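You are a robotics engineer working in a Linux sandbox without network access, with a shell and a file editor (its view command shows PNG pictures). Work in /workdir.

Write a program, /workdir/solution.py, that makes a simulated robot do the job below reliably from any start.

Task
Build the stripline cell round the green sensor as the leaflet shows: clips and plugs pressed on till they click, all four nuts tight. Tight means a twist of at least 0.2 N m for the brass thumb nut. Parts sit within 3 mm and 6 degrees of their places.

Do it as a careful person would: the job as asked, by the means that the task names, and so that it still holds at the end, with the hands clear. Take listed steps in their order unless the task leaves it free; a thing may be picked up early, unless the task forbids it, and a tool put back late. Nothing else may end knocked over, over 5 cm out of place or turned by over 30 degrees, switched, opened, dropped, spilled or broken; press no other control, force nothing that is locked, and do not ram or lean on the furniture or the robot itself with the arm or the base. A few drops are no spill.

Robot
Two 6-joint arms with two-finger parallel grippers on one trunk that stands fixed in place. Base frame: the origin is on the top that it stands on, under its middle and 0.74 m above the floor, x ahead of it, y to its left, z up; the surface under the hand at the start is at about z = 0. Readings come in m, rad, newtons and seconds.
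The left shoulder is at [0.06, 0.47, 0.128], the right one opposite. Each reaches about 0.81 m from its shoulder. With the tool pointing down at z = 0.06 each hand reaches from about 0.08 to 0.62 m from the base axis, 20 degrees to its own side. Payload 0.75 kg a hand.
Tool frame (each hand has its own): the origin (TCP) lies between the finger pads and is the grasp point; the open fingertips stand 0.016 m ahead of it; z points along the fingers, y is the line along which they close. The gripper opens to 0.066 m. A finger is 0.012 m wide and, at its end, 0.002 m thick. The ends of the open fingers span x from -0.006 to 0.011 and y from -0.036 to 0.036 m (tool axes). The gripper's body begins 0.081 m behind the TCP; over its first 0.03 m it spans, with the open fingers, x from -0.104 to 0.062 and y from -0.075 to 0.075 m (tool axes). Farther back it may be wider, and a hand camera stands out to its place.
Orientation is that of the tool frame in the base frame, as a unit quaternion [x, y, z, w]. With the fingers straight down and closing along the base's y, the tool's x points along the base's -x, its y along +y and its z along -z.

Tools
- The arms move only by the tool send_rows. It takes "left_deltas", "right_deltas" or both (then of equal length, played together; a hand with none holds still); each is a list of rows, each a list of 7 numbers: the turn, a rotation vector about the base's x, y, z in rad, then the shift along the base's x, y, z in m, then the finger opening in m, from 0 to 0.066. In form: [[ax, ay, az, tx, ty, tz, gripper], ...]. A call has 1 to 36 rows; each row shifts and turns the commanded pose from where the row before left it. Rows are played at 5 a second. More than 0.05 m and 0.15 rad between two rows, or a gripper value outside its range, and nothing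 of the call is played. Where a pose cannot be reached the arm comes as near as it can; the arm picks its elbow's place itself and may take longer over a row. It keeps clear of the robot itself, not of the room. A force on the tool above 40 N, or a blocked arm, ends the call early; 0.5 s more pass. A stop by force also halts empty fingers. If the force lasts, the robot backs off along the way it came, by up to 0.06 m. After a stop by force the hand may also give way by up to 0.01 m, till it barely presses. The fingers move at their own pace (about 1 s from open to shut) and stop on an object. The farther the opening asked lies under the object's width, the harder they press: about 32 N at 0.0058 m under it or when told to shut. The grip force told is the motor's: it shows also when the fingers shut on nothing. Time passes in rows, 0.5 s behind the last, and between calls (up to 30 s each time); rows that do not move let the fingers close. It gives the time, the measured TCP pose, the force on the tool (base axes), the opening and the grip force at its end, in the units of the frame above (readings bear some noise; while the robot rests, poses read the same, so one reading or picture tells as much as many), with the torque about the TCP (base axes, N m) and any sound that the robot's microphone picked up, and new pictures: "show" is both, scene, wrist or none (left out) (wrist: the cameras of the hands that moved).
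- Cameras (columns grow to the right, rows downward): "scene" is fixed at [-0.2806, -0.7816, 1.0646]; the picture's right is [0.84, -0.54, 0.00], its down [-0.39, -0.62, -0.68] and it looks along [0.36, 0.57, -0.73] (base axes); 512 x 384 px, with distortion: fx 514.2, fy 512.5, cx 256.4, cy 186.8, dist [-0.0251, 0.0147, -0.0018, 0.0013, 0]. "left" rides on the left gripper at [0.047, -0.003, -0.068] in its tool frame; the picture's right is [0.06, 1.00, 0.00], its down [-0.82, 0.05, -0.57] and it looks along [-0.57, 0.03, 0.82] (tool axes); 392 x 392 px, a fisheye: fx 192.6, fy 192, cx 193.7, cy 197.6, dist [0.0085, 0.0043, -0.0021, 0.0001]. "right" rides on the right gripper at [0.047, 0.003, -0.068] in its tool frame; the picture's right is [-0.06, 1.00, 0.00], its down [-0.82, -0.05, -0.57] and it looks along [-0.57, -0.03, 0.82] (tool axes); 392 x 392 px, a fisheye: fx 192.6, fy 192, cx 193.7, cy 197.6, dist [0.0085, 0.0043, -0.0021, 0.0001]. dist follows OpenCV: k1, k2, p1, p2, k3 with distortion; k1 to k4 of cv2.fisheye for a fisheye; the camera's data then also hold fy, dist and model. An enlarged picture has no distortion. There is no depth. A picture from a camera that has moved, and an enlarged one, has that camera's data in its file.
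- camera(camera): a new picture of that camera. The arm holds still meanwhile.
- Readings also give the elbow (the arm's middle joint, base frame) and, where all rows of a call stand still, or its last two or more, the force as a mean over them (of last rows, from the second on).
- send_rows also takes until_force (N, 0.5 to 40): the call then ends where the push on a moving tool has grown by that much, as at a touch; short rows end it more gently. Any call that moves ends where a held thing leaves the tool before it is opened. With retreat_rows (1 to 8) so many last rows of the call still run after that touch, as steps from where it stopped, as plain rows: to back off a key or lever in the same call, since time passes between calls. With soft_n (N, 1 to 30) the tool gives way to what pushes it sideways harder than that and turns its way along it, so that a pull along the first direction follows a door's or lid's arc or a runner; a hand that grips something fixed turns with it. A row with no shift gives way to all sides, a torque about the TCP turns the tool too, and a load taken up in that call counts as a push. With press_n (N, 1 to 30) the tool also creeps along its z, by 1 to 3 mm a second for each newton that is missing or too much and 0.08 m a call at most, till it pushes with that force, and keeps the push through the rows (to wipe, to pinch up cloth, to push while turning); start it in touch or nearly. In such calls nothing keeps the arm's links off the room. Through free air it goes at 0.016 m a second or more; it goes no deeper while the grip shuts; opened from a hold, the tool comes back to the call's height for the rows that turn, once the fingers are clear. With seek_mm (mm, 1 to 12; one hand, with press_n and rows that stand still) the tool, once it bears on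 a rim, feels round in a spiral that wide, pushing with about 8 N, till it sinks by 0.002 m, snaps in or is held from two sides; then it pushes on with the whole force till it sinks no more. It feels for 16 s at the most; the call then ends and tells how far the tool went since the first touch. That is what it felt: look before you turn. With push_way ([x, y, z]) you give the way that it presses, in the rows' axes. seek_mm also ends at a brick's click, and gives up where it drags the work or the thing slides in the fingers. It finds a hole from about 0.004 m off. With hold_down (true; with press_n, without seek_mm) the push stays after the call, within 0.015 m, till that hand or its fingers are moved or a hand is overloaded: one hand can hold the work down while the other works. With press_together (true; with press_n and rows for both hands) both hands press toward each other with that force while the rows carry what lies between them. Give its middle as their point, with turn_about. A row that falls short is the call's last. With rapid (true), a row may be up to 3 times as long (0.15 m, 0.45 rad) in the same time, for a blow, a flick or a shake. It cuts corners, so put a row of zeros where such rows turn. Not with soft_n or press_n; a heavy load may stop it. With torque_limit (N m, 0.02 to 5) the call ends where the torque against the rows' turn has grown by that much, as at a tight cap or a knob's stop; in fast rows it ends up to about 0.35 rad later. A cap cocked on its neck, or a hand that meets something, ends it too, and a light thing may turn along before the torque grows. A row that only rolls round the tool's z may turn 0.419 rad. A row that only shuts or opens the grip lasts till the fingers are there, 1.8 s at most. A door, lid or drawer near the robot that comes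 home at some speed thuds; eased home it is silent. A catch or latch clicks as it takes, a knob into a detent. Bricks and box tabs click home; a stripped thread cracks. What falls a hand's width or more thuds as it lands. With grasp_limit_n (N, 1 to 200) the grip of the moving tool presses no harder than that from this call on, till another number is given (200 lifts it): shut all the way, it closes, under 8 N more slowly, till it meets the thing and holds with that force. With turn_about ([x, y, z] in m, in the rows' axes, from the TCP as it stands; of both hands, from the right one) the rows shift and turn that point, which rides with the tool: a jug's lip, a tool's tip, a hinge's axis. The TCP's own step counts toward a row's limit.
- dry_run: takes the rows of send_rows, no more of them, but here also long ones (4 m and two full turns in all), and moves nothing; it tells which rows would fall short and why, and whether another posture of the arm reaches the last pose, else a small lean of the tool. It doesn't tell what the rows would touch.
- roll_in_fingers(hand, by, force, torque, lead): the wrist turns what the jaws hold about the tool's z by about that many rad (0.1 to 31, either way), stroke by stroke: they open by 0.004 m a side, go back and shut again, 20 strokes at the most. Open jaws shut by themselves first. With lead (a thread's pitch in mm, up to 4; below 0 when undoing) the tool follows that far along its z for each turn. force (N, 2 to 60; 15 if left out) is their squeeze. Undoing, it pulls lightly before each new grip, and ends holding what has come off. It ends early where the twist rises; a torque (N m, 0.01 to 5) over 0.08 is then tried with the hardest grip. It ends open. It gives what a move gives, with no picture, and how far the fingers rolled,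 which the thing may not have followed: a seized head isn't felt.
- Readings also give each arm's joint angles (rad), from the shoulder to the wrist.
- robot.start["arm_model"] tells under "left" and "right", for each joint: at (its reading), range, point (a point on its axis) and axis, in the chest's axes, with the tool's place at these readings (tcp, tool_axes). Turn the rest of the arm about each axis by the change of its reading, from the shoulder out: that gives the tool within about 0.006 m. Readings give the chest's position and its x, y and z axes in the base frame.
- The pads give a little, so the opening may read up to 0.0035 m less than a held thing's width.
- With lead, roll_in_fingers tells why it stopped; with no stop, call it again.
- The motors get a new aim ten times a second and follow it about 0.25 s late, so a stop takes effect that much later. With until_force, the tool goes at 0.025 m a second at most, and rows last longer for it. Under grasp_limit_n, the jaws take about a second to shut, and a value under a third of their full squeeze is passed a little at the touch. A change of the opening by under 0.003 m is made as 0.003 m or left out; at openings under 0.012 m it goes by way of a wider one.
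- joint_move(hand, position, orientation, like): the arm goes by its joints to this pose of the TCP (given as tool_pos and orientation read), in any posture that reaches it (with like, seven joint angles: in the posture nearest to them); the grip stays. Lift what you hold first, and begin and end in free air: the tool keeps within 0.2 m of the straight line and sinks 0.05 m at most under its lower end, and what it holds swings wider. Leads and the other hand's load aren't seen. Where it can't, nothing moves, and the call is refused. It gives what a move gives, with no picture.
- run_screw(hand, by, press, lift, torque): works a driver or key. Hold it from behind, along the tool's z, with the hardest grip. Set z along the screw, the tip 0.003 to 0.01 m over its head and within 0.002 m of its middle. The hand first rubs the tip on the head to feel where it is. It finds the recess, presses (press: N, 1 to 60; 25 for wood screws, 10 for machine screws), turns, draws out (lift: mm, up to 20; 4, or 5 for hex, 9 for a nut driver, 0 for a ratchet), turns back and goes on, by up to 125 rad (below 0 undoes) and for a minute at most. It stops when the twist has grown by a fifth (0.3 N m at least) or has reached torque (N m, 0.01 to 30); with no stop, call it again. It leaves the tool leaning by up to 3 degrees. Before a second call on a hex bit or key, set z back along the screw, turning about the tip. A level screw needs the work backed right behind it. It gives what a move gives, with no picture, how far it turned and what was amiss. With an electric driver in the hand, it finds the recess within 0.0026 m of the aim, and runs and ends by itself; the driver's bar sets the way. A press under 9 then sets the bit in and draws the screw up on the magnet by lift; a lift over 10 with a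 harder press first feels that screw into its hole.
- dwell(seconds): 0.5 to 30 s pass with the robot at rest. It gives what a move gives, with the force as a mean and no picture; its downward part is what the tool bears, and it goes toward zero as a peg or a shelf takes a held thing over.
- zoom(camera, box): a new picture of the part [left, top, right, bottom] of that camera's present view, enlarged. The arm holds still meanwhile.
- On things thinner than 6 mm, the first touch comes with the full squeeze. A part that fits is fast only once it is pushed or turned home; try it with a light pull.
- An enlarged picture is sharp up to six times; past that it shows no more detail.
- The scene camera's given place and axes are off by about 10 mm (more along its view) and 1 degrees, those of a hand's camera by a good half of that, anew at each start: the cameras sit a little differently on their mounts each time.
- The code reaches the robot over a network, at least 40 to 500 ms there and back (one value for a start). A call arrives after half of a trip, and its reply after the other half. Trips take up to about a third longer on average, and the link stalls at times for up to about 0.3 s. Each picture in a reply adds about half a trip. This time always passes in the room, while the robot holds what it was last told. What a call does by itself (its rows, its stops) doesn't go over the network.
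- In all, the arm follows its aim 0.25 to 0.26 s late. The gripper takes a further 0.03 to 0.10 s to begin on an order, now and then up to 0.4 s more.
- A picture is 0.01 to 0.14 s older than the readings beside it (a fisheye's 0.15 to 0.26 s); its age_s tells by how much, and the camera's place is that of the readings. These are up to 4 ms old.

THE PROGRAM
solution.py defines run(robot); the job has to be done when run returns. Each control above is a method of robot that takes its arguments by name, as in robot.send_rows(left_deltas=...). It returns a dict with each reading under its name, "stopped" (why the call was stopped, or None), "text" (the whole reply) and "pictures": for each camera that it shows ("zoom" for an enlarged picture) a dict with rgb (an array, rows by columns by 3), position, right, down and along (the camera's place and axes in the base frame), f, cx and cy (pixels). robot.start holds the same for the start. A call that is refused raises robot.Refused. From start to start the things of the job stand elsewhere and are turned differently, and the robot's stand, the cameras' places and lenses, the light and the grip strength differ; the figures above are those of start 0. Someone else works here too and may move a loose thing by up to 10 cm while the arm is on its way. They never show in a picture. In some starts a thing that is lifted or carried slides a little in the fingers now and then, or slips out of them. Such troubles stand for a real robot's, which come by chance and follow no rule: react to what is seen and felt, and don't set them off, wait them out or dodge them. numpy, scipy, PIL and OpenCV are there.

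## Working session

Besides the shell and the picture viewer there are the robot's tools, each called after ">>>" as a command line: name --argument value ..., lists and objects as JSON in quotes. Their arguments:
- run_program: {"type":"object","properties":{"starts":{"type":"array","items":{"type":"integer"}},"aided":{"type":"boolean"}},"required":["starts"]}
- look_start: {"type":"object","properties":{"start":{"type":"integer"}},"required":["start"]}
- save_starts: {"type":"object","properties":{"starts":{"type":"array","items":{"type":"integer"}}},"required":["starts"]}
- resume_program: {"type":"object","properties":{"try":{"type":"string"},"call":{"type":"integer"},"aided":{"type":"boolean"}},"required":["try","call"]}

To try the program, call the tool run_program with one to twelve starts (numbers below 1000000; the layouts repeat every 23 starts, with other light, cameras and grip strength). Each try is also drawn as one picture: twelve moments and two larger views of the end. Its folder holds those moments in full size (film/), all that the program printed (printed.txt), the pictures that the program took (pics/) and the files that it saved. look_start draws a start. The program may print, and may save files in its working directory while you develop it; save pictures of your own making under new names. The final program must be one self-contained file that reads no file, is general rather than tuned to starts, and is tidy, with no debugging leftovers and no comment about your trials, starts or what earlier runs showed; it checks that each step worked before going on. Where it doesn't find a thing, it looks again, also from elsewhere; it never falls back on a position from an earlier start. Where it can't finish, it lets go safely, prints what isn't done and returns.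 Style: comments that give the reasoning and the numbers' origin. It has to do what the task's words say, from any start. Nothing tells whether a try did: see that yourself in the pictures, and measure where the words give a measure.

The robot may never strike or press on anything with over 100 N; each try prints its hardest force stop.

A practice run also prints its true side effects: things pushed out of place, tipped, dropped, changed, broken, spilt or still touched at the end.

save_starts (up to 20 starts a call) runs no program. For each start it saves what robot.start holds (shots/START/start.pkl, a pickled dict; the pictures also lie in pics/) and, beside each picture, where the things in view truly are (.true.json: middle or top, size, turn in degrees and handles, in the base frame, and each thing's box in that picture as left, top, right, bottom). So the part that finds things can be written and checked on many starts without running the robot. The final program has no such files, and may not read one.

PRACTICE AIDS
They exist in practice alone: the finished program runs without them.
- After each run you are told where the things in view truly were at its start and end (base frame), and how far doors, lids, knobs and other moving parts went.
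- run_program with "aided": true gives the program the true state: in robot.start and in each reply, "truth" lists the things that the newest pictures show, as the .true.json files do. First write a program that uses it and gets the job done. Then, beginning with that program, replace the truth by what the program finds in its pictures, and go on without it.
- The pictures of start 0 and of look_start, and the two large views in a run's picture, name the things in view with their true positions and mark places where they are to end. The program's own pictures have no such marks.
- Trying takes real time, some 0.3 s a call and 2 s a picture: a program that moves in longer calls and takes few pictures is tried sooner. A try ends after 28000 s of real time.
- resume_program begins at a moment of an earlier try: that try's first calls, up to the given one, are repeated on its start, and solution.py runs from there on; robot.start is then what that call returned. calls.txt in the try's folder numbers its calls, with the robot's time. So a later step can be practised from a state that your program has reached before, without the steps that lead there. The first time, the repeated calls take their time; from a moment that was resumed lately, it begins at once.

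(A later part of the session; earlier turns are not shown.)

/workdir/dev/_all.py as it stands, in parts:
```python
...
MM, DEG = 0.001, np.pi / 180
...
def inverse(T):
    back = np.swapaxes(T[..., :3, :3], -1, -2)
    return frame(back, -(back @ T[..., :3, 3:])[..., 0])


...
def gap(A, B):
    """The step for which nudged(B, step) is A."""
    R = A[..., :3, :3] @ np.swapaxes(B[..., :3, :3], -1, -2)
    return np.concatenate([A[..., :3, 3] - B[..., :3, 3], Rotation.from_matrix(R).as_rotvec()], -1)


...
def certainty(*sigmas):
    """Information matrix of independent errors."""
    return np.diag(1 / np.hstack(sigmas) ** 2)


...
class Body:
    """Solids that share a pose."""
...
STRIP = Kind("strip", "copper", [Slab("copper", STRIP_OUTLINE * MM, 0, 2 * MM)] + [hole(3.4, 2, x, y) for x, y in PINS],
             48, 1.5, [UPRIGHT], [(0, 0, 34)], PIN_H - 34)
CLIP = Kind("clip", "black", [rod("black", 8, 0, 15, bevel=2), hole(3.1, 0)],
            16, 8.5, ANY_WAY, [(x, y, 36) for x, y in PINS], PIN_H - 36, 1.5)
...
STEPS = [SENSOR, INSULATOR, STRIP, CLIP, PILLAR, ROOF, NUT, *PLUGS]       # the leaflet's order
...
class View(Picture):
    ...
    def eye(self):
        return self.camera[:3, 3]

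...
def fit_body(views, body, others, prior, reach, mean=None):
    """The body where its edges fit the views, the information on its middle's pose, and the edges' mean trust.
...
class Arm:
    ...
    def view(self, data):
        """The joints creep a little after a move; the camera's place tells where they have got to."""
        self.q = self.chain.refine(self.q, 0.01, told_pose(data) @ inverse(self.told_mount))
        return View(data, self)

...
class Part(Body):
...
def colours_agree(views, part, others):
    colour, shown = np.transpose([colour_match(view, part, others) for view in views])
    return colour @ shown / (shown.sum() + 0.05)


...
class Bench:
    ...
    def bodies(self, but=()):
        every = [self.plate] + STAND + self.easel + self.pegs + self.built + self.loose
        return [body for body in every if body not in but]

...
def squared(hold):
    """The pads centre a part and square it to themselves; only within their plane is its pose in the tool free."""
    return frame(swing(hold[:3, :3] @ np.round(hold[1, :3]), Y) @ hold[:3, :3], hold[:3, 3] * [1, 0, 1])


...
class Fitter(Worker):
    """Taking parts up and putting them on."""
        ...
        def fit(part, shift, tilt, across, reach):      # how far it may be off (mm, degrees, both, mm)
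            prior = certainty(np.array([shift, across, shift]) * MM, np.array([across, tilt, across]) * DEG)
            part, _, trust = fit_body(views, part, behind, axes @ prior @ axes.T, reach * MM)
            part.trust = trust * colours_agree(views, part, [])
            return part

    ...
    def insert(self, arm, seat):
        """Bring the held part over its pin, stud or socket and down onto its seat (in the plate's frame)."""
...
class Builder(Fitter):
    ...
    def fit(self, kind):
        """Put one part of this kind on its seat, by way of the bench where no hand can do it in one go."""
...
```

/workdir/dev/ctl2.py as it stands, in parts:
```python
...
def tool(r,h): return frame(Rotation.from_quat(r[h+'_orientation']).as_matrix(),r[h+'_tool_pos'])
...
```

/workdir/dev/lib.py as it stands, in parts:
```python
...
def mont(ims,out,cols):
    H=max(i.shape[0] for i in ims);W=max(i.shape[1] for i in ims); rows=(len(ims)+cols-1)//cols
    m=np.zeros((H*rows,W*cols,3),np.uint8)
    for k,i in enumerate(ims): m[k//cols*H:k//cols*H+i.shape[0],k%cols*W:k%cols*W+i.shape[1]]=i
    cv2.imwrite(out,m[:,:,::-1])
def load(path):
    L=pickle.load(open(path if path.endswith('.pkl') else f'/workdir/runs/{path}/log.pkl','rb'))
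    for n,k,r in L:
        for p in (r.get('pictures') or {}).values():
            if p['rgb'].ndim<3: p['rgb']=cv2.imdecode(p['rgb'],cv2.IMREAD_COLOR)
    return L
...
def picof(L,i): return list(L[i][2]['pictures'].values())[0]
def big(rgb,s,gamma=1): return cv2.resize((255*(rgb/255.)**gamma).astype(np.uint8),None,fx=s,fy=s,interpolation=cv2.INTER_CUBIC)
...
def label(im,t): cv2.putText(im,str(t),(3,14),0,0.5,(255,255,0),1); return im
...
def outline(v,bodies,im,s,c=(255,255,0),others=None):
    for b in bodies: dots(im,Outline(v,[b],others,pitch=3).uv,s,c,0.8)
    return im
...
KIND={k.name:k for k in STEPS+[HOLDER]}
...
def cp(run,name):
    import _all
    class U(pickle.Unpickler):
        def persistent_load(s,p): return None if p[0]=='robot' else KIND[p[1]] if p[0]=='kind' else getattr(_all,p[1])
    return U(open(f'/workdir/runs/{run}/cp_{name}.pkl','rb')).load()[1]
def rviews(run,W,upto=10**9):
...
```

```bash
cd /workdir && cat src/70_find.py src/75_bench.py
```

```text
# ---------------------------------------------------------------------------------------------
# Finding the parts

class Part(Body):
    def __init__(self, kind, pose):
        super().__init__(kind.solids, pose)
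        self.kind, self.trust = kind, 0.0
        self.turned, self.tight = 0.0, False             # how far a nut has been screwed on (rad), and with what result

    @property
    def bottom(self):
        return self.corners[:, 2].min()

    @property
    def rest(self):
        """The nearest of the ways in which it can lie."""
        return min(self.kind.rests, key=lambda R: abs(R[2, 2] - self.pose[2, 2]))

    def sits_at(self, seat):
        """Whether it is on this seat: off its pin, stud or socket it would be 10 mm aside or more, or have toppled."""
        return self.rest is UPRIGHT and norm(gap(self.pose, seat) / [0.008, 0.008, 0.008, 0.15, 0.15, np.inf]) < 1

    def levelled(self):
        """The same, turned about its middle to lie just as it would on a level top."""
        R = swing(self.pose[:3, :3] @ self.rest[2], Z) @ self.pose[:3, :3]
        if self.kind.round and self.rest is LYING:
            R = about(Z, np.arctan2(self.pose[1, 2], self.pose[0, 2])) @ LYING
        elif self.kind.round:
            R = self.rest
        return self.moved(frame(R, self.middle - R @ self.own_middle))

    def set_on(self, point):
        """The same, with its middle over this point and its bottom at that height."""
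        return self.moved(shifted(self.pose, np.r_[point[:2] - self.middle[:2], point[2] - self.bottom]))


def postures(kind, rests, step=15):
    """The part in each of these ways of lying, turned in steps (degrees) where that changes its look."""
    for rest in rests:
        period = step if kind.round and rest is not LYING else 360 if INVERTED is kind.rests[-1] else 180
        for yaw in range(0, period, step):
            yield Part(kind, frame(about(Z, yaw * DEG) @ rest))


def guesses(view, kind, rests, where, unknown, supports, floor):
    """Places in the mask `where` at which the picture has this kind's outline and colours: (score, part), best first."""
    window = max(3, int(0.5 * kind.width * view.f[0] / view.eye[2]))
    coloured = cv2.blur(view.odds[..., kind.colour] * ~unknown, (window, window)) > 0.4
    coloured = cv2.morphologyEx(np.uint8(coloured), cv2.MORPH_CLOSE, np.ones((window | 1,) * 2)) > 0      # over labels and holes
    seeds = view.grid[where & coloured]
    size = 12 * int(view.f[0] / 96)                      # within a tile of 7 degrees, a part looks much the same
    tiles, found = seeds // size, []
    for tile in np.unique(tiles, axis=0):
        pixels = seeds[(tiles == tile).all(1)]
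        centre = pixels.mean(0)
        ray = view.sight(centre)
        (depth,), (ground,), _ = cast(supports, view.eye, ray[None])
        level = view.eye[2] + depth * ray[2] if np.isfinite(depth) else floor
        for part in postures(kind, rests):
            height = level + part.middle[2] - part.bottom
            part = part.set_on(np.r_[view.on_level(centre, height)[:2], level])
            margin = max(1.5, 0.18 * np.ptp(part.own_corners[:, 0]) * view.scale(part.middle))
            tried = pixels[(pixels % max(1, int(min(margin, window) / 2)) == 0).all(1)]
            if len(tried):
                scores = slide(view, part, tried - centre, margin, unknown, ground)
                spot = view.on_level(tried[scores.argmax()], height)
                found.append((scores.max(), part.set_on(np.r_[spot[:2], level])))
    return sorted(found, key=lambda guess: -guess[0])


def witnesses(views, part, others):
    """Up to four views that show the part from near and from unlike sides."""
    chosen = []
    for view in sorted(views, key=lambda view: -view.scale(part.middle)):
        fresh = all(angle_between(view.eye - part.middle, other.eye - part.middle) > 10 * DEG for other in chosen)
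        if fresh and len(chosen) < 4 and view.near(part.middle) and view.clear_of(others, part.corners).mean() > 0.45:
            chosen.append(view)
    return chosen


def colours_agree(views, part, others):
    colour, shown = np.transpose([colour_match(view, part, others) for view in views])
    return colour @ shown / (shown.sum() + 0.05)


def settle(views, part, others, reach):
    """The resting part where it fits the views best; its `trust` tells how well edges and colours agree."""
    tilt = 5 * DEG if part.kind.large else 1.5 * DEG     # the large parts may lie half on something
    prior = certainty([max(reach, 3 * MM)] * 2, 4 * MM if len(views) > 1 else 2 * MM, tilt, tilt, 15 * DEG)
    level = part.levelled()
    part, _, trust = fit_body(views, part, others, prior, reach, shifted(level.pose, Z * max(-level.bottom, 0)))
    part.trust = trust * colours_agree(views, part, others)
    return part


def best_fit(views, leads, others):
    """Of the guesses at one spot, the way of lying that fits the views best."""
    fits = []
    for score, part in leads:
        fresh = all(part.pose[:3, 2] @ other.pose[:3, 2] < 0.8 for other in fits)
        if fresh and score > 0.75 * leads[0][0] and len(fits) < 5:
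            reach = 0.15 * np.ptp(part.own_corners[:, 0])
            fits.append(settle(views, part, others, reach))
            if norm(fits[-1].middle - part.middle) > reach:        # it has come far, and may not be there yet
                fits.append(settle(views, fits.pop(), others, reach))
    return max(fits, key=lambda part: part.trust + 0.02 * (part.rest is UPRIGHT), default=None)


def find_leaflet(views, plate):
    """The middle of the leaflet's lower edge, somewhere behind the plate; None unless its blank border shows."""
    along, across = np.linspace(0.03, 0.27, 9), np.linspace(-0.17, 0.17, 11)
    inner = np.array([(0.004, y, 0) for y in across] + [(x, s * 0.206, 0) for x in along for s in SIGNS])
    outer = np.array([(-0.008, y, 0) for y in across] + [(x, s * 0.218, 0) for x in along for s in SIGNS])
    masks = [view.covered([plate]) for view in views]

    def scores(places):
        poses = np.array([flat(x, y, 0, yaw) @ LEAFLET_LEAN for x, y, yaw in places])
        total = 0
        for view, mask in zip(views, masks):
            a, b = view.project(apply(poses, inner)), view.project(apply(poses, outer))
            bright = view.at(view.hue, a)[..., 2] - view.table_hue[2] > 0.15
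            total += (boundary(view, a, b, GREY) * bright * ~view.at(mask, a) * ~view.at(mask, b)).sum(1)
        return total
    place = np.r_[plate.at[:2] + [0.3, 0], yaw_of(plate.pose)]
    for xs, ys, yaws in ((0.12, 0, 10), (0, 0.12, 0), (0.012, 0.012, 4)):
        steps = [np.arange(-reach, reach + 1e-9, step) for reach, step in ((xs, 0.004), (ys, 0.004), (yaws * DEG, 2 * DEG))]
        places = place + np.array(list(itertools.product(*steps)))
        fits = scores(places)
        place = places[fits.argmax()]
    return flat(place[0], place[1], 0, place[2]) if fits.max() > len(inner) else None


# ---------------------------------------------------------------------------------------------
# What stands where

class Relief:
    """The height of everything over the bench, on a grid. Whatever clears it can also come straight down there."""
    CELL, CORNER, SHAPE = 2 * MM, np.array([-0.25, -0.65]), (560, 650)

    def __init__(self, heights, bodies):
        self.heights, self.widened = heights.astype(np.float32), {}
        eye = 1000 * Z                                   # so far up that its rays are as good as parallel
        for body in bodies:
            (i0, j0), (i1, j1) = (self.cells(bound(body.corners, 0)) for bound in (np.min, np.max))
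            rays = unit(self.points(np.mgrid[i0:i1 + 1, j0:j1 + 1].transpose(1, 2, 0)) - eye)
            patch = self.heights[i0:i1 + 1, j0:j1 + 1]
            np.maximum(patch, eye[2] + cast([body], eye, rays)[0] * rays[..., 2], out=patch)

    @classmethod
    def of(cls, bodies):
        return cls(np.zeros(cls.SHAPE), bodies)

    @classmethod
    def cells(cls, points):
        return np.clip(np.rint((points[..., :2] - cls.CORNER) / cls.CELL), 0, np.subtract(cls.SHAPE, 1)).astype(int)

    @classmethod
    def points(cls, cells):
        return np.concatenate([cls.CORNER + cls.CELL * cells, np.zeros_like(cells[..., :1])], -1)

    def top(self, points, margin=0.0):
        """The greatest height within `margin` of each point."""
        n = int(round(margin / self.CELL))
        if n not in self.widened:
            self.widened[n] = cv2.dilate(self.heights, cv2.getStructuringElement(cv2.MORPH_ELLIPSE, (2 * n + 1,) * 2))
        i, j = np.moveaxis(self.cells(points), -1, 0)
        return self.widened[n][i, j]

    def clears(self, points, aside, above):
        return (points[..., 2] > self.top(points, aside) + above).all(-1)


class Bench:
    """The plate, the parts that are known, and the trays and rests that they lie on and between."""
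    # Trays and rests are of wood and 12 mm high at most; nothing else that is no part is as high as 28 mm.
    WOOD_HEIGHT, OTHER_HEIGHT = 12 * MM, 28 * MM

    def __init__(self, plate):
        self.plate, self.easel, self.pegs = plate, [], []
        self.loose, self.built, self.phantoms = [], [], []      # phantoms: finds that a close look did not bear out
        self.floor = np.full(np.array(Relief.SHAPE) // 2, np.inf)
        self.cached = None
        self.tried = []

    def set_easel(self, foot):
        self.easel, self.cached = [Body(EASEL, foot), Body(WALL, foot)], None

    @property
    def cell(self):
        return [self.plate] + self.built

    def move_plate(self, seen):
        """Put the plate, and all that is built on it, flat on the bench where it was seen."""
        change = flat(*seen[:2, 3], PLATE_TOP, yaw_of(seen)) @ inverse(self.plate.pose)
        for body in self.cell:
            body.pose = change @ body.pose
        self.cached = None

    def bodies(self, but=()):
        every = [self.plate] + STAND + self.easel + self.pegs + self.built + self.loose
        return [body for body in every if body not in but]

    def supports(self):
        """The tops that a part could have fallen on."""
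        return [self.plate] + [part for part in self.built + self.loose if part.kind.large]

    def missing(self, kind):
        return len(kind.seats) - sum(part.kind is kind for part in self.loose + self.built)

    def lying(self, kind):
        return [part for part in self.loose if part.kind is kind]

    def on_seats(self, kind):
        return [part for part in self.built if part.kind is kind]

    def open_seats(self, kind):
        return [seat for seat in kind.seats
                if not any(norm(part.at - (self.plate.pose @ seat)[:3, 3]) < 0.02 for part in self.on_seats(kind))]

    def replace(self, old, new):
        self.loose = [part for part in self.loose if part is not old] + ([new] if new else [])

    def adopt(self, kind):
        """Count a part of this kind as built in if it was seen on an open seat; gives whether there is one."""
        for part, seat in itertools.product(self.lying(kind), self.open_seats(kind)):
            pose = shifted(self.plate.pose @ seat, Z * kind.proud)
            if part.sits_at(pose):
                self.replace(part, None)
                self.built.append(Part(kind, pose))
                return True
        return False

    def map_floor(self, views):
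        """Where any view shows the bench top, nothing stands on it; where it shows wood, nothing high does."""
        points = Relief.points(2 * np.indices(self.floor.shape).transpose(1, 2, 0) + 0.5)
        # A part that has only now been found may have been mapped as some unknown thing before.
        self.floor[(Relief.of(self.loose).top(points, 6 * MM) > 0) & (self.floor > 0)] = np.inf
        for view in views:
            near = view.near(points)
            uv = view.project(points[near])
            odds = view.at(view.odds, uv)
            height = np.where(odds[:, TABLE] > 0.5, 0, np.where(odds[:, WOOD] > 0.3, self.WOOD_HEIGHT, self.OTHER_HEIGHT))
            hidden = view.at(ndimage.binary_dilation(self.mask(view)), uv) | ~view.shows(uv)
            self.floor[near] = np.minimum(self.floor[near], np.where(hidden, np.inf, height))
        self.cached = None

    def relief(self, but=()):
        if self.cached is None:
            # Thin lines are only shadows and blur. What was never seen is taken to be like the nearest that was.
            unseen = np.isinf(self.floor)
            floor = np.where(unseen, 0, self.floor)
            floor = np.maximum(ndimage.grey_opening(floor, 4), ndimage.grey_opening(np.minimum(floor, self.WOOD_HEIGHT), 2))
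            nearest = floor[tuple(ndimage.distance_transform_edt(unseen, return_distances=False, return_indices=True))]
            floor = np.where(unseen, np.minimum(nearest, self.WOOD_HEIGHT), floor)
            self.cached = Relief(np.kron(floor, np.ones((2, 2))), [self.plate] + STAND + self.easel).heights
        relief = Relief(self.cached, [body for body in self.pegs + self.built + self.loose if body not in but])
        for part in but:                                 # what seems a little higher than its bottom is what it lies on
            (i0, j0), (i1, j1) = Relief.cells(part.middle + np.outer([-1, 1], [part.radius + 0.03] * 3))
            patch = relief.heights[i0:i1, j0:j1]
            patch[(patch > part.bottom) & (patch < part.bottom + 7 * MM)] = part.bottom
        return relief

    def free_places(self, kind, relief):
        """Spot by spot, from its seats outward, the ways in which a part could be set down on the bare bench."""
        stable = [rest for rest in kind.rests if rest is LYING or rest is UPRIGHT and kind not in PLUGS]
        stops = [stop.set_on(np.zeros(3)) for stop in postures(kind, stable, 30)]
        footprints = apply(np.array([stop.pose for stop in stops]), kind.points)
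        spots = np.mgrid[0.1:0.55:0.02, -0.42:0.43:0.02, 0:1].reshape(3, -1).T
        seats = np.mean([(self.plate.pose @ seat)[:3, 3] for seat in self.open_seats(kind)], 0)
        used = []
        for spot in spots[np.argsort(norm(spots - seats, axis=1))]:
            if all(norm(spot - other) > 0.07 for other in used):
                bare = relief.top(footprints + spot, 0.008 if kind.large else 0.024).max(1) < 2 * MM
                if bare.mean() > (0 if kind.large else 0.9):
                    used.append(spot)
                    yield [stop.set_on(spot) for stop, fits in zip(stops, bare) if fits]

    def mask(self, view, but=()):
        known = self.bodies(but)
        if view.masked[0] != known:
            view.masked = known, view.covered(known, 1)
        return view.masked[1]

    def leads(self, views, kind, rests, supports, slack):
        """Guesses at a part of this kind, from the views that are at most `slack` times as far from it as the nearest."""
        def distance(view, spots):
            uv = view.project(spots)
            return np.where(view.shows(uv, 20) & ~view.at(self.mask(view, supports), uv), norm(spots - view.eye, axis=-1), 1)
        found = []
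        for view in views:
            spots = view.on_level(view.grid[::8, ::8] + 3.5, 0.02)
            nearest = np.min([distance(other, spots) for other in views], 0)
            near = view.near(spots) & (norm(spots - view.eye, axis=-1) < slack * nearest)
            near &= np.abs(spots[..., 1]) < 0.52         # the bench ends at 0.57
            unknown = self.mask(view, supports)
            where = np.kron(near, np.ones((8, 8), bool)) & ~unknown
            found += guesses(view, kind, rests, where, unknown, supports, self.WOOD_HEIGHT / (1 if kind.large else 3))
        return sorted((lead for lead in found if lead[0] > 0.3), key=lambda lead: -lead[0])

    def search(self, views, kind, rests, supports=(), slack=1.15):
        """Find what is missing of this kind: guessed from one view, and borne out by the others."""
        leads, doubtful = self.leads(views, kind, rests, supports, slack) if self.missing(kind) else [], []
        for _ in range(40):
            if not leads or not self.missing(kind):
                break
            guess, others = leads[0][1], self.bodies()
            here = [lead for lead in leads if norm(lead[1].middle[:2] - guess.middle[:2]) < 0.6 * guess.radius]
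            leads = [lead for lead in leads if lead not in here]
            shown = witnesses(views, guess, others)
            if shown and self.possible(guess, shown[0]) and colours_agree(shown, guess, others) > 0.35:
                part = best_fit(shown, here, others)
                self.tried.append((part, here[0][0], len(shown)))
                if self.possible(part, shown[0]):
                    (self.loose if part.trust > 0.55 and len(shown) > 1 else doubtful).append(part)
        for part in sorted(doubtful, key=lambda part: -part.trust):
            if part.trust > 0.3 and self.missing(kind) and not self.taken(part):
                self.loose.append(part)

    def possible(self, part, view):
        """Whether the part could be there: on the bench and not beyond its edge, where no known part stands."""
        ring = view.project(apply(flat(*part.middle[:2]), SPINS[:, :3, 0] * (part.radius + 0.02)))
        ground = view.at(view.odds, ring[view.shows(ring) & ~view.at(self.mask(view), ring)])[:, [TABLE, WOOD]]
        return ground.sum() >= 0.5 * len(ground) - 1 and not self.taken(part) and not self.buried(part)

    def buried(self, part):
        """Whether much of the part would be inside the cell. The plate's edges and label look like grey parts."""
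        points = apply(part.pose, part.kind.points)
        return norm(part.middle - self.plate.at) < 0.22 and (Relief.of(self.cell).top(points) > points[:, 2] + 4 * MM).mean() > 0.2

    def taken(self, part):
        """Whether a known part already stands there, or one of its kind was looked for there in vain."""
        known = self.loose + self.built + [other for other in self.phantoms if other.kind is part.kind]
        return any(norm(part.middle - other.middle) < 0.4 * (part.kind.width + other.kind.width) for other in known)
```

```bash
cd /workdir && cat src/60_arm.py && cat dev/m2.py dev/mk.py
```

```text
# ---------------------------------------------------------------------------------------------
# Moving an arm and looking with it

OPEN = 0.066
CHEST = np.array([0, 0, 0.128])


class Trouble(Exception):
    """A step went wrong in a way that a new look and a new try may put right."""


def pointing(yaw, lean=np.zeros(3)):
    """Tool axes with the fingers down, turned about the vertical, then by the rotation vector `lean`."""
    return turn(lean) @ about(Z, yaw) @ about(Y, np.pi)


class Arm:
    # Friction lets each joint rest this far to either side of its command (measured by small reversals).
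    PLAY = np.array([4, 12, 7, 2, 1.5, 4]) * 0.001
    SAG = np.array([0, 0.04, 0.03, 0, 0.02, 0])         # rad that a joint hangs below its command, for each metre of lever
    STIFFNESS = np.array([43, 265, 227, 78, 37, 10])    # N m for each rad between a joint and its command

    def __init__(self, robot, side):
        self.robot, self.side = robot, side
        self.sign = 1 if side == "left" else -1
        self.chain = Chain(robot.start["arm_model"][side], CHEST)
        self.bent = Bent(self.chain)
        self.trim = frame()                              # what the last look found the model to be off by, here
        self.grip = OPEN
        self.held = None                                 # the part in the fingers, with its pose in the tool frame
        self.shunned = []                                # tool poses at which something went wrong
        self.clicks = 0
        self.note(robot.start)
        self.aim = self.q - self.sag(self.q)             # the robot's command, in joint angles
        self.pull = self.q                               # where that would bring the joints, but for friction or a touch
        first = Picture(robot.start["pictures"][side])
        self.told_mount = inverse(self.chain.pose(self.q)) @ told_pose(robot.start["pictures"][side])
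        self.mount = fit_mount(first, self.told_mount, self.width)
        hue = first.hue[first.shows(first.grid)]         # most of what is both blue and lit is the bench top
        self.table_hue = np.median(hue[(hue[:, 1] - hue[:, 0] > 0.25) & (hue[:, 2] > 3.9)], 0)

    def note(self, reply):
        def read(name):
            return reply[f"{self.side}_{name}"]
        tool = frame(Rotation.from_quat(read("orientation")).as_matrix(), read("tool_pos"))
        self.q = self.chain.refine(np.array(read("joint angles"))[JOINTS], 0.0005, tool)      # read to 1 mrad
        self.width, self.force = read("gripper_width"), np.array(read("wrist_force"))
        self.twist = -(read("wrist_torque") @ tool[:3, 2])      # against a turn about the tool's z
        heard = " ".join(re.findall("heard:.*", reply["text"]))
        self.clicks += heard.count("snap") + heard.count("click") - heard.count("pop")      # a pop: it came off again
        return reply

    @property
    def pose(self):
        return self.trim @ self.bent.pose(self.q)

    def load(self, tool):
        """What the fingers hold, as it stands with the tool at this pose."""
        return [self.held.moved(tool @ self.held.pose)] if self.held else []

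    def sag(self, q):
        return self.SAG * self.chain.levers(q)

    def solve(self, T):
        return self.bent.solve(inverse(self.trim) @ T)

    def room(self, q):
        """How far a posture is from what the arm can't or mustn't do (rad; below 0: beyond)."""
        room = self.chain.room(q)
        if self.side == "left":
            # A shelf stands just beside this arm's foot. When the upper arm, 0.3 m long and 0.04 m thick,
            # leans back, it has to stay over that foot.
            outward = (0.02 - 0.3 * np.sin(q[..., 1])) * np.sin(q[..., 0])
            room = np.minimum(room, (0.065 - outward) / 0.1)
        return room

    def link_points(self, q):
        """Points along the middle of the forearm and the wrist."""
        elbow, wrist, tool = self.chain.links(q)
        palm = tool[..., :3, 3] - 0.14 * tool[..., :3, 2]
        return np.stack([elbow + s * (wrist - elbow) for s in np.linspace(0, 1, 9)] + [(wrist + palm) / 2, palm], -2)

    def send(self, rows, **options):
        rows = [[*map(float, np.r_[row[3:], row[:3]]), float(self.grip)] for row in rows]
        reply = self.note(self.robot.send_rows(**{f"{self.side}_deltas": rows}, **options))
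        if reply["stopped"]:                             # the robot then takes its measured pose for the command
            self.aim, self.pull = self.q, self.q + self.sag(self.q)
        return reply

    def command(self, joints, rest, touching):
        """Pull the joints toward these angles, a row for each, and let `rest` more rows pass.

        In free air, a joint that ends farther than its play from there only shows an error of the model.
        When `touching` something, that distance is pressure, and the next move has to give it back.
        """
        aims = self.aim + (joints - self.pull) - (self.sag(joints) - self.sag(self.pull))
        poses, rows = self.chain.pose(np.vstack([self.aim, aims])), []
        for row in list(gap(poses[1:], poses[:-1])) + [np.zeros(6)] * rest:
            pieces = int(max(norm(row[:3]) / 0.048, norm(row[3:]) / 0.145)) + 1
            rows += [row / pieces] * pieces
        for i in range(0, len(rows), 36):
            stopped = self.send(rows[i:i + 36])["stopped"]
            if stopped:
                raise Trouble(f"the {self.side} arm stopped: {stopped}")
        self.aim, self.pull = aims[-1], joints[-1] if touching else self.within_play(joints[-1])

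    def within_play(self, q):
        return np.clip(q, self.q - self.PLAY, self.q + self.PLAY)

    @property
    def wrist(self):
        """How far the last joint is turned about the tool's z."""
        return self.q[5] * self.chain.senses[5]

    def roll(self, angle, **options):
        """Turn the last joint alone, about the tool's z; gives False if a stop cut that short."""
        axis = self.chain.pose(self.aim)[:3, 2]
        n = int(abs(angle) / 0.41) + 1
        if self.send([np.r_[0, 0, 0, axis * angle / n]] * n, **options)["stopped"]:
            return False
        step = np.eye(6)[5] * self.chain.senses[5] * angle
        self.aim, self.pull = self.aim + step, self.pull + step
        return True

    def settle_aim(self):
        """Command the pose outright that the rows are reckoned to have led to; a stop leaves that in doubt."""
        T = self.chain.pose(self.aim)
        self.note(self.robot.joint_move(hand=self.side, position=T[:3, 3].tolist(), like=np.insert(self.aim, 2, 0).tolist(),
                                        orientation=Rotation.from_matrix(T[:3, :3]).as_quat().tolist()))
        self.pull = self.within_play(self.aim + self.sag(self.q))

    def follow(self, path, rest=1, touching=False):
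        """Pass through these joint angles, and take up the play of each joint that turns back."""
        lag, ahead, commands = self.within_play(self.pull) - self.q, self.q, []
        for q in path:
            moves = np.abs(q - ahead) > 0.0006           # about the readings' own error
            lag = np.where(moves, self.PLAY * np.sign(q - ahead), lag)
            ahead = np.where(moves, q, ahead)
            commands.append(q + lag)
        self.command(np.array(commands), rest, touching)

    def bear(self, force, slide=np.zeros(3)):
        """Push straight down with this force (N) on what the tool touches, and slide on it; with none, just ease off.

        A command that merely lies deeper would also push sideways, by a fifth of the force or more. So each
        joint is set off by just what its own share of the load takes, with 0.4 for the sliding friction.
        """
        _, J = derivative(lambda q: self.chain.pose(q)[:3, 3], self.q)
        offset = force * (0.4 * unit(slide) - Z) @ J / self.STIFFNESS + self.solve(shifted(self.pose, slide)) - self.solve(self.pose)
        goal = self.q + offset + np.clip(offset, -self.PLAY, self.PLAY)
        rows = 2 + int(force / 6 + norm(slide) / MM)
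        self.command(np.linspace(self.pull, goal, rows + 1)[1:], 2 if force else 0, True)

    def line(self, T, step=0.02, touching=False):
        """Go straight to T, by `step` a row; gives how far the tool ends above T."""
        start = self.pose
        way = gap(T, start)
        n = int(np.ceil(max(norm(way[:3]) / step, norm(way[3:]) / 0.1, 1)))
        self.follow(self.solve(nudged(start, np.outer(np.arange(1, n + 1) / n, way))), 1, touching)
        return self.pose[2, 3] - T[2, 3]

    def reach(self, T, aside, upright, step=0.01):
        """Go to T, and correct till the tool is this near to it. Any move scatters by about 0.8 mm each way."""
        for _ in range(3):
            if abs(self.line(T, step)) < upright and norm((T - self.pose)[:2, 3]) < aside:
                break

    def set_grip(self, opening):
        self.grip = opening
        self.send([np.zeros(6)])

    def feels(self, kind):
        """Whether the shut fingers are as far apart as this kind is wide; their pads give by about 1.3 mm."""
        return abs(self.width + 1.3 * MM - kind.width) < 3.5 * MM

    def joint_path(self, corners):
        """Joint angles along straight stretches between the corners, in rows of 35 mm and 0.11 rad at most."""
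        path = []
        for a, b in zip(corners, corners[1:]):
            fine = np.linspace(a, b, 9)
            poses = self.chain.pose(fine)
            steps = gap(poses[1:], poses[:-1])
            n = 8 * max(norm(steps[:, :3], axis=1).max() / 0.035, norm(steps[:, 3:], axis=1).max() / 0.11)
            path += list(np.linspace(a, b, int(n) + 2)[1:])

    def view(self, data):
        """The joints creep a little after a move; the camera's place tells where they have got to."""
        self.q = self.chain.refine(self.q, 0.01, told_pose(data) @ inverse(self.told_mount))
        return View(data, self)

    def look(self):
        return self.view(self.robot.camera(camera=self.side)["pictures"][self.side])

    def zoom(self, view, points):
        """An enlarged picture of the region round these points."""
        uv = view.project(points)
        middle = (uv.min(0) + uv.max(0)) / 2
        half = np.clip(0.5 * np.ptp(uv, axis=0).max() + 4, 33, 120)   # more than six times shows nothing new
        middle = np.clip(middle, half, view.size - half)
        region = [int(round(v)) for v in np.r_[middle - half, middle + half]]
        return self.view(self.robot.zoom(camera=self.side, box=region)["pictures"]["zoom"])

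    def gaze(self, target, distance, R):
        """The tool pose with axes R that has the target well in view, above the fingers in the picture."""
        eye = target - distance * (R @ unit([-0.15, 0, 1]))
        return frame(R, eye - R @ self.mount[:3, 3])
def run(robot):
    R=Rec(robot)
    try:
        W=restore(R,'/workdir/runs/037_start1/cp_nuts.pkl')
        W.shake_roof(*W.bench.on_seats(ROOF))
        del STEPS[:6]; type(W).take_stock=lambda s:None
        W.build(); W.clear_off()
    finally: save_log()
import glob,sys
src=''.join(open(f).read() for f in sorted(glob.glob('/workdir/src/*.py')))
if len(sys.argv)>1:
    src+=open('/workdir/dev/head.py').read()+''.join(open(f'/workdir/dev/{n}.py').read() for n in sys.argv[1:])
open('/workdir/solution.py','w').write(src); compile(src,'s','exec'); print(len(src.splitlines()),'lines')
```

```bash
cd /workdir && cat >> dev/lib.py <<'EOF'
class StopReplay(BaseException): pass
class Refused(Exception): pass
class Replay:
    """feeds a run's logged replies back, whatever the arguments"""
    Refused=Refused
    def __init__(s,L,i): s.L,s.i=L,i
    def __getattr__(s,n):
        if n.startswith('__'): raise AttributeError(n)
        def f(**k):
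            s.i+=1
            if s.i>=len(s.L) or s.L[s.i][0]!=n: raise StopReplay(f'{s.i} {n}')
            return s.L[s.i][2]
        return f
def replayed(run,name,L=None):
    import _all
    L=L or load(run); R=Replay(L,0)
    class U(pickle.Unpickler):
        def persistent_load(s,p): return R if p[0]=='robot' else KIND[p[1]] if p[0]=='kind' else getattr(_all,p[1])
    R.i,W=U(open(f'/workdir/runs/{run}/cp_{name}.pkl','rb')).load(); W.troubles=(Trouble,Refused); return W
def mmdeg(g): return np.r_[g[:3]/MM,g[3:]/DEG]
EOF
cat > dev/t47.py <<'EOF'
# collect check_hold cases by replay
import sys; sys.path.insert(0,'dev')
from lib import *
import re
cases=[]
old=Fitter.check_hold
def ch(W,a,v):
    before=a.held; i=W.robot.i; old(W,a,v)
    z=v if before.kind.large else a.view(picof(W.robot.L,W.robot.i))
    cases.append(dict(run=run,i=i,before=before.pose,after=a.held.pose,kind=before.kind.name,view=v,zoom=z,behind=[copy.copy(b) for b in W.bench.bodies()]))
Fitter.check_hold=ch
for run in sys.argv[1:]:
    L=load(run)
    for name in ('clip0','clip1'):
        if os.path.exists(f'runs/{run}/cp_{name}.pkl') and not (run=='044_start7'):
            W=replayed(run,name,L)
            try: W.fit(CLIP)
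            except (StopReplay,Trouble) as e: print(run,name,e)
    if run=='044_start7':
        W=replayed(run,'strip0',L)
        try: W.fit(STRIP); W.fit(CLIP)
        except (StopReplay,Trouble) as e: print(run,name,e)
for c in cases:
    c['behind']=[(getattr(b,'kind',None) and b.kind.name, b.solids, b.pose) for b in c['behind']]
    print(c['run'],c['i'],c['kind'],mmdeg(gap(c['after'],c['before'])).round(1))
pickle.dump(cases,open('tmp/holds.pkl','wb'))
EOF
python dev/t47.py 044_start7 044_start4 2>&1 | tail -30
```

```text
044_start7 clip1 the clip does not go on
044_start7 120 strip [ 0.8  0.   1.9  0.  -1.4 -0.1]
044_start7 137 clip [  2.1   0.3  -6.5  -0.3 -11.3  -0. ]
044_start7 146 clip [ 0.5 -0.  -0.4 -0.4  3.5 -0.1]
044_start7 155 clip [-0.1 -0.   0.1  0.1  0.1  0. ]
044_start7 164 clip [-0.  -0.  -0.1  0.1 -0.2  0. ]
044_start7 174 clip [ 0.2 -0.  -0.7 -0.3 -1.1 -0. ]
044_start7 183 clip [0.  0.1 0.2 0.2 0.6 0. ]
044_start7 193 clip [ 0.  -0.1 -0.2 -0.2 -0.3 -0. ]
044_start7 202 clip [-0.2  0.   0.7  0.2  1.4  0. ]
044_start7 211 clip [ 0.1 -0.  -0.2 -0.  -0.4 -0. ]
044_start7 220 clip [-0.2 -0.1  0.2  0.1  0.8  0. ]
044_start7 230 clip [ 0.3  0.2 -0.3 -0.1 -0.8 -0. ]
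044_start7 240 clip [-0.  -0.1 -0.2 -0.2 -0.4 -0. ]
044_start4 136 clip [ 1.1  0.3 -4.4 -0.3 -7.8 -0. ]
044_start4 146 clip [ 0.2  0.1  0.  -0.1  0.1 -0. ]
044_start4 182 clip [ 0.3  0.6 -1.3 -0.1  1.4  0. ]
```

```bash
cd /workdir && cat > dev/t48.py <<'EOF'
import sys; sys.path.insert(0,'dev')
from lib import *
C=pickle.load(open('tmp/holds.pkl','rb')); ims=[]
for c in C:
    if c['i'] not in (137,136,182): continue
    v=c['zoom']; k=KIND[c['kind']]; behind=[Body(s,p) for _,s,p in c['behind']]; axes=np.kron(np.eye(2),v.tool[:3,:3])
    def fit(part, shift, tilt, across, reach):
        prior = certainty(np.array([shift, across, shift]) * MM, np.array([across, tilt, across]) * DEG)
        part, _, trust = fit_body([v], part, behind, axes @ prior @ axes.T, reach * MM); part.trust = trust * colours_agree([v], part, []); return part
    p=Part(k,v.tool@squared(c['before']))
    for q in (p,fit(p,4,1,0.02,4),Part(k,v.tool@c['after'])):
        im=big(v.rgb,1,0.45); outline(v,[q],im,1,others=behind); ims.append(label(im,f"{mmdeg(gap(inverse(v.tool)@q.pose,c['before']))[[0,2,4]].round(1)} {q.trust:.2f}"))
mont(ims,'tmp/m.png',3)
EOF
python dev/t48.py
```

```text
(no output)
```

View /workdir/tmp/m.png

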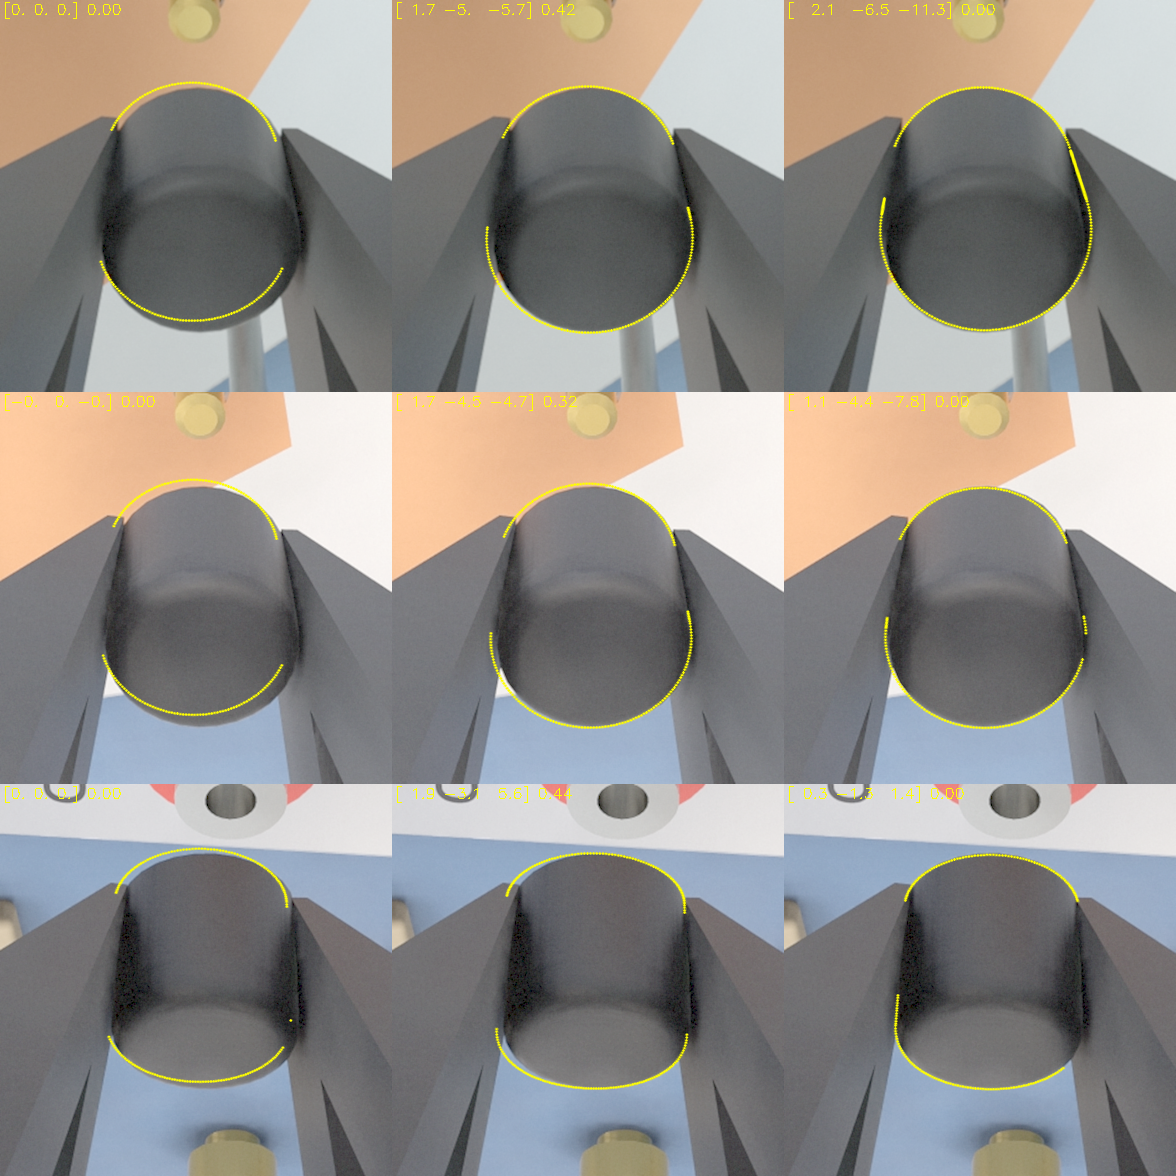

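```bash
cd /workdir && cat > dev/t47.py <<'EOF'
# collect first check_hold cases by replay
import sys; sys.path.insert(0,'dev')
from lib import *
import re,io,contextlib
cases=[]
old=Fitter.check_hold
def ch(W,a,v):
    before=a.held; i=W.robot.i; old(W,a,v)
    z=v if before.kind.large else a.view(picof(W.robot.L,W.robot.i))
    cases.append(dict(run=run,i=i,before=before.pose,after=a.held.pose,kind=before.kind.name,zoom=z,behind=[(b.solids,b.pose) for b in W.bench.bodies()]))
    for k in ('odds','soft','hue','grid'): z.__dict__.pop(k,None) if k=='odds' else 0
    if run[:3]<'044': raise StopReplay('first')
Fitter.check_hold=ch
for run in sys.argv[2:]:
    L=load(run)
    for f in sorted(glob.glob(f'runs/{run}/cp_*.pkl')):
        name=f.split('cp_')[1][:-4]; kind=next(k for k in STEPS if k.name.split()[0]==name[:-1])
        try:
            W=replayed(run,name,L)
            W.fit(kind)
        except (StopReplay,Trouble) as e: pass
        except Exception as e: print(run,name,repr(e))
print(len(cases))
pickle.dump(cases,open(sys.argv[1],'wb'))
EOF
(python dev/t47.py tmp/holds1.pkl 044_start7 044_start4 042_start0 2>&1 | tail -5) & (python dev/t47.py tmp/holds2.pkl 043_start6 043_start13 042_start5 2>&1 | tail -5); wait; ls -la tmp/holds*
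```

```text
34
36
-rw-r--r-- 1 agent agent 227187965 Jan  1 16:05 tmp/holds.pkl
-rw-r--r-- 1 agent agent 163187244 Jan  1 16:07 tmp/holds1.pkl
-rw-r--r-- 1 agent agent 142690744 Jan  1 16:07 tmp/holds2.pkl
```

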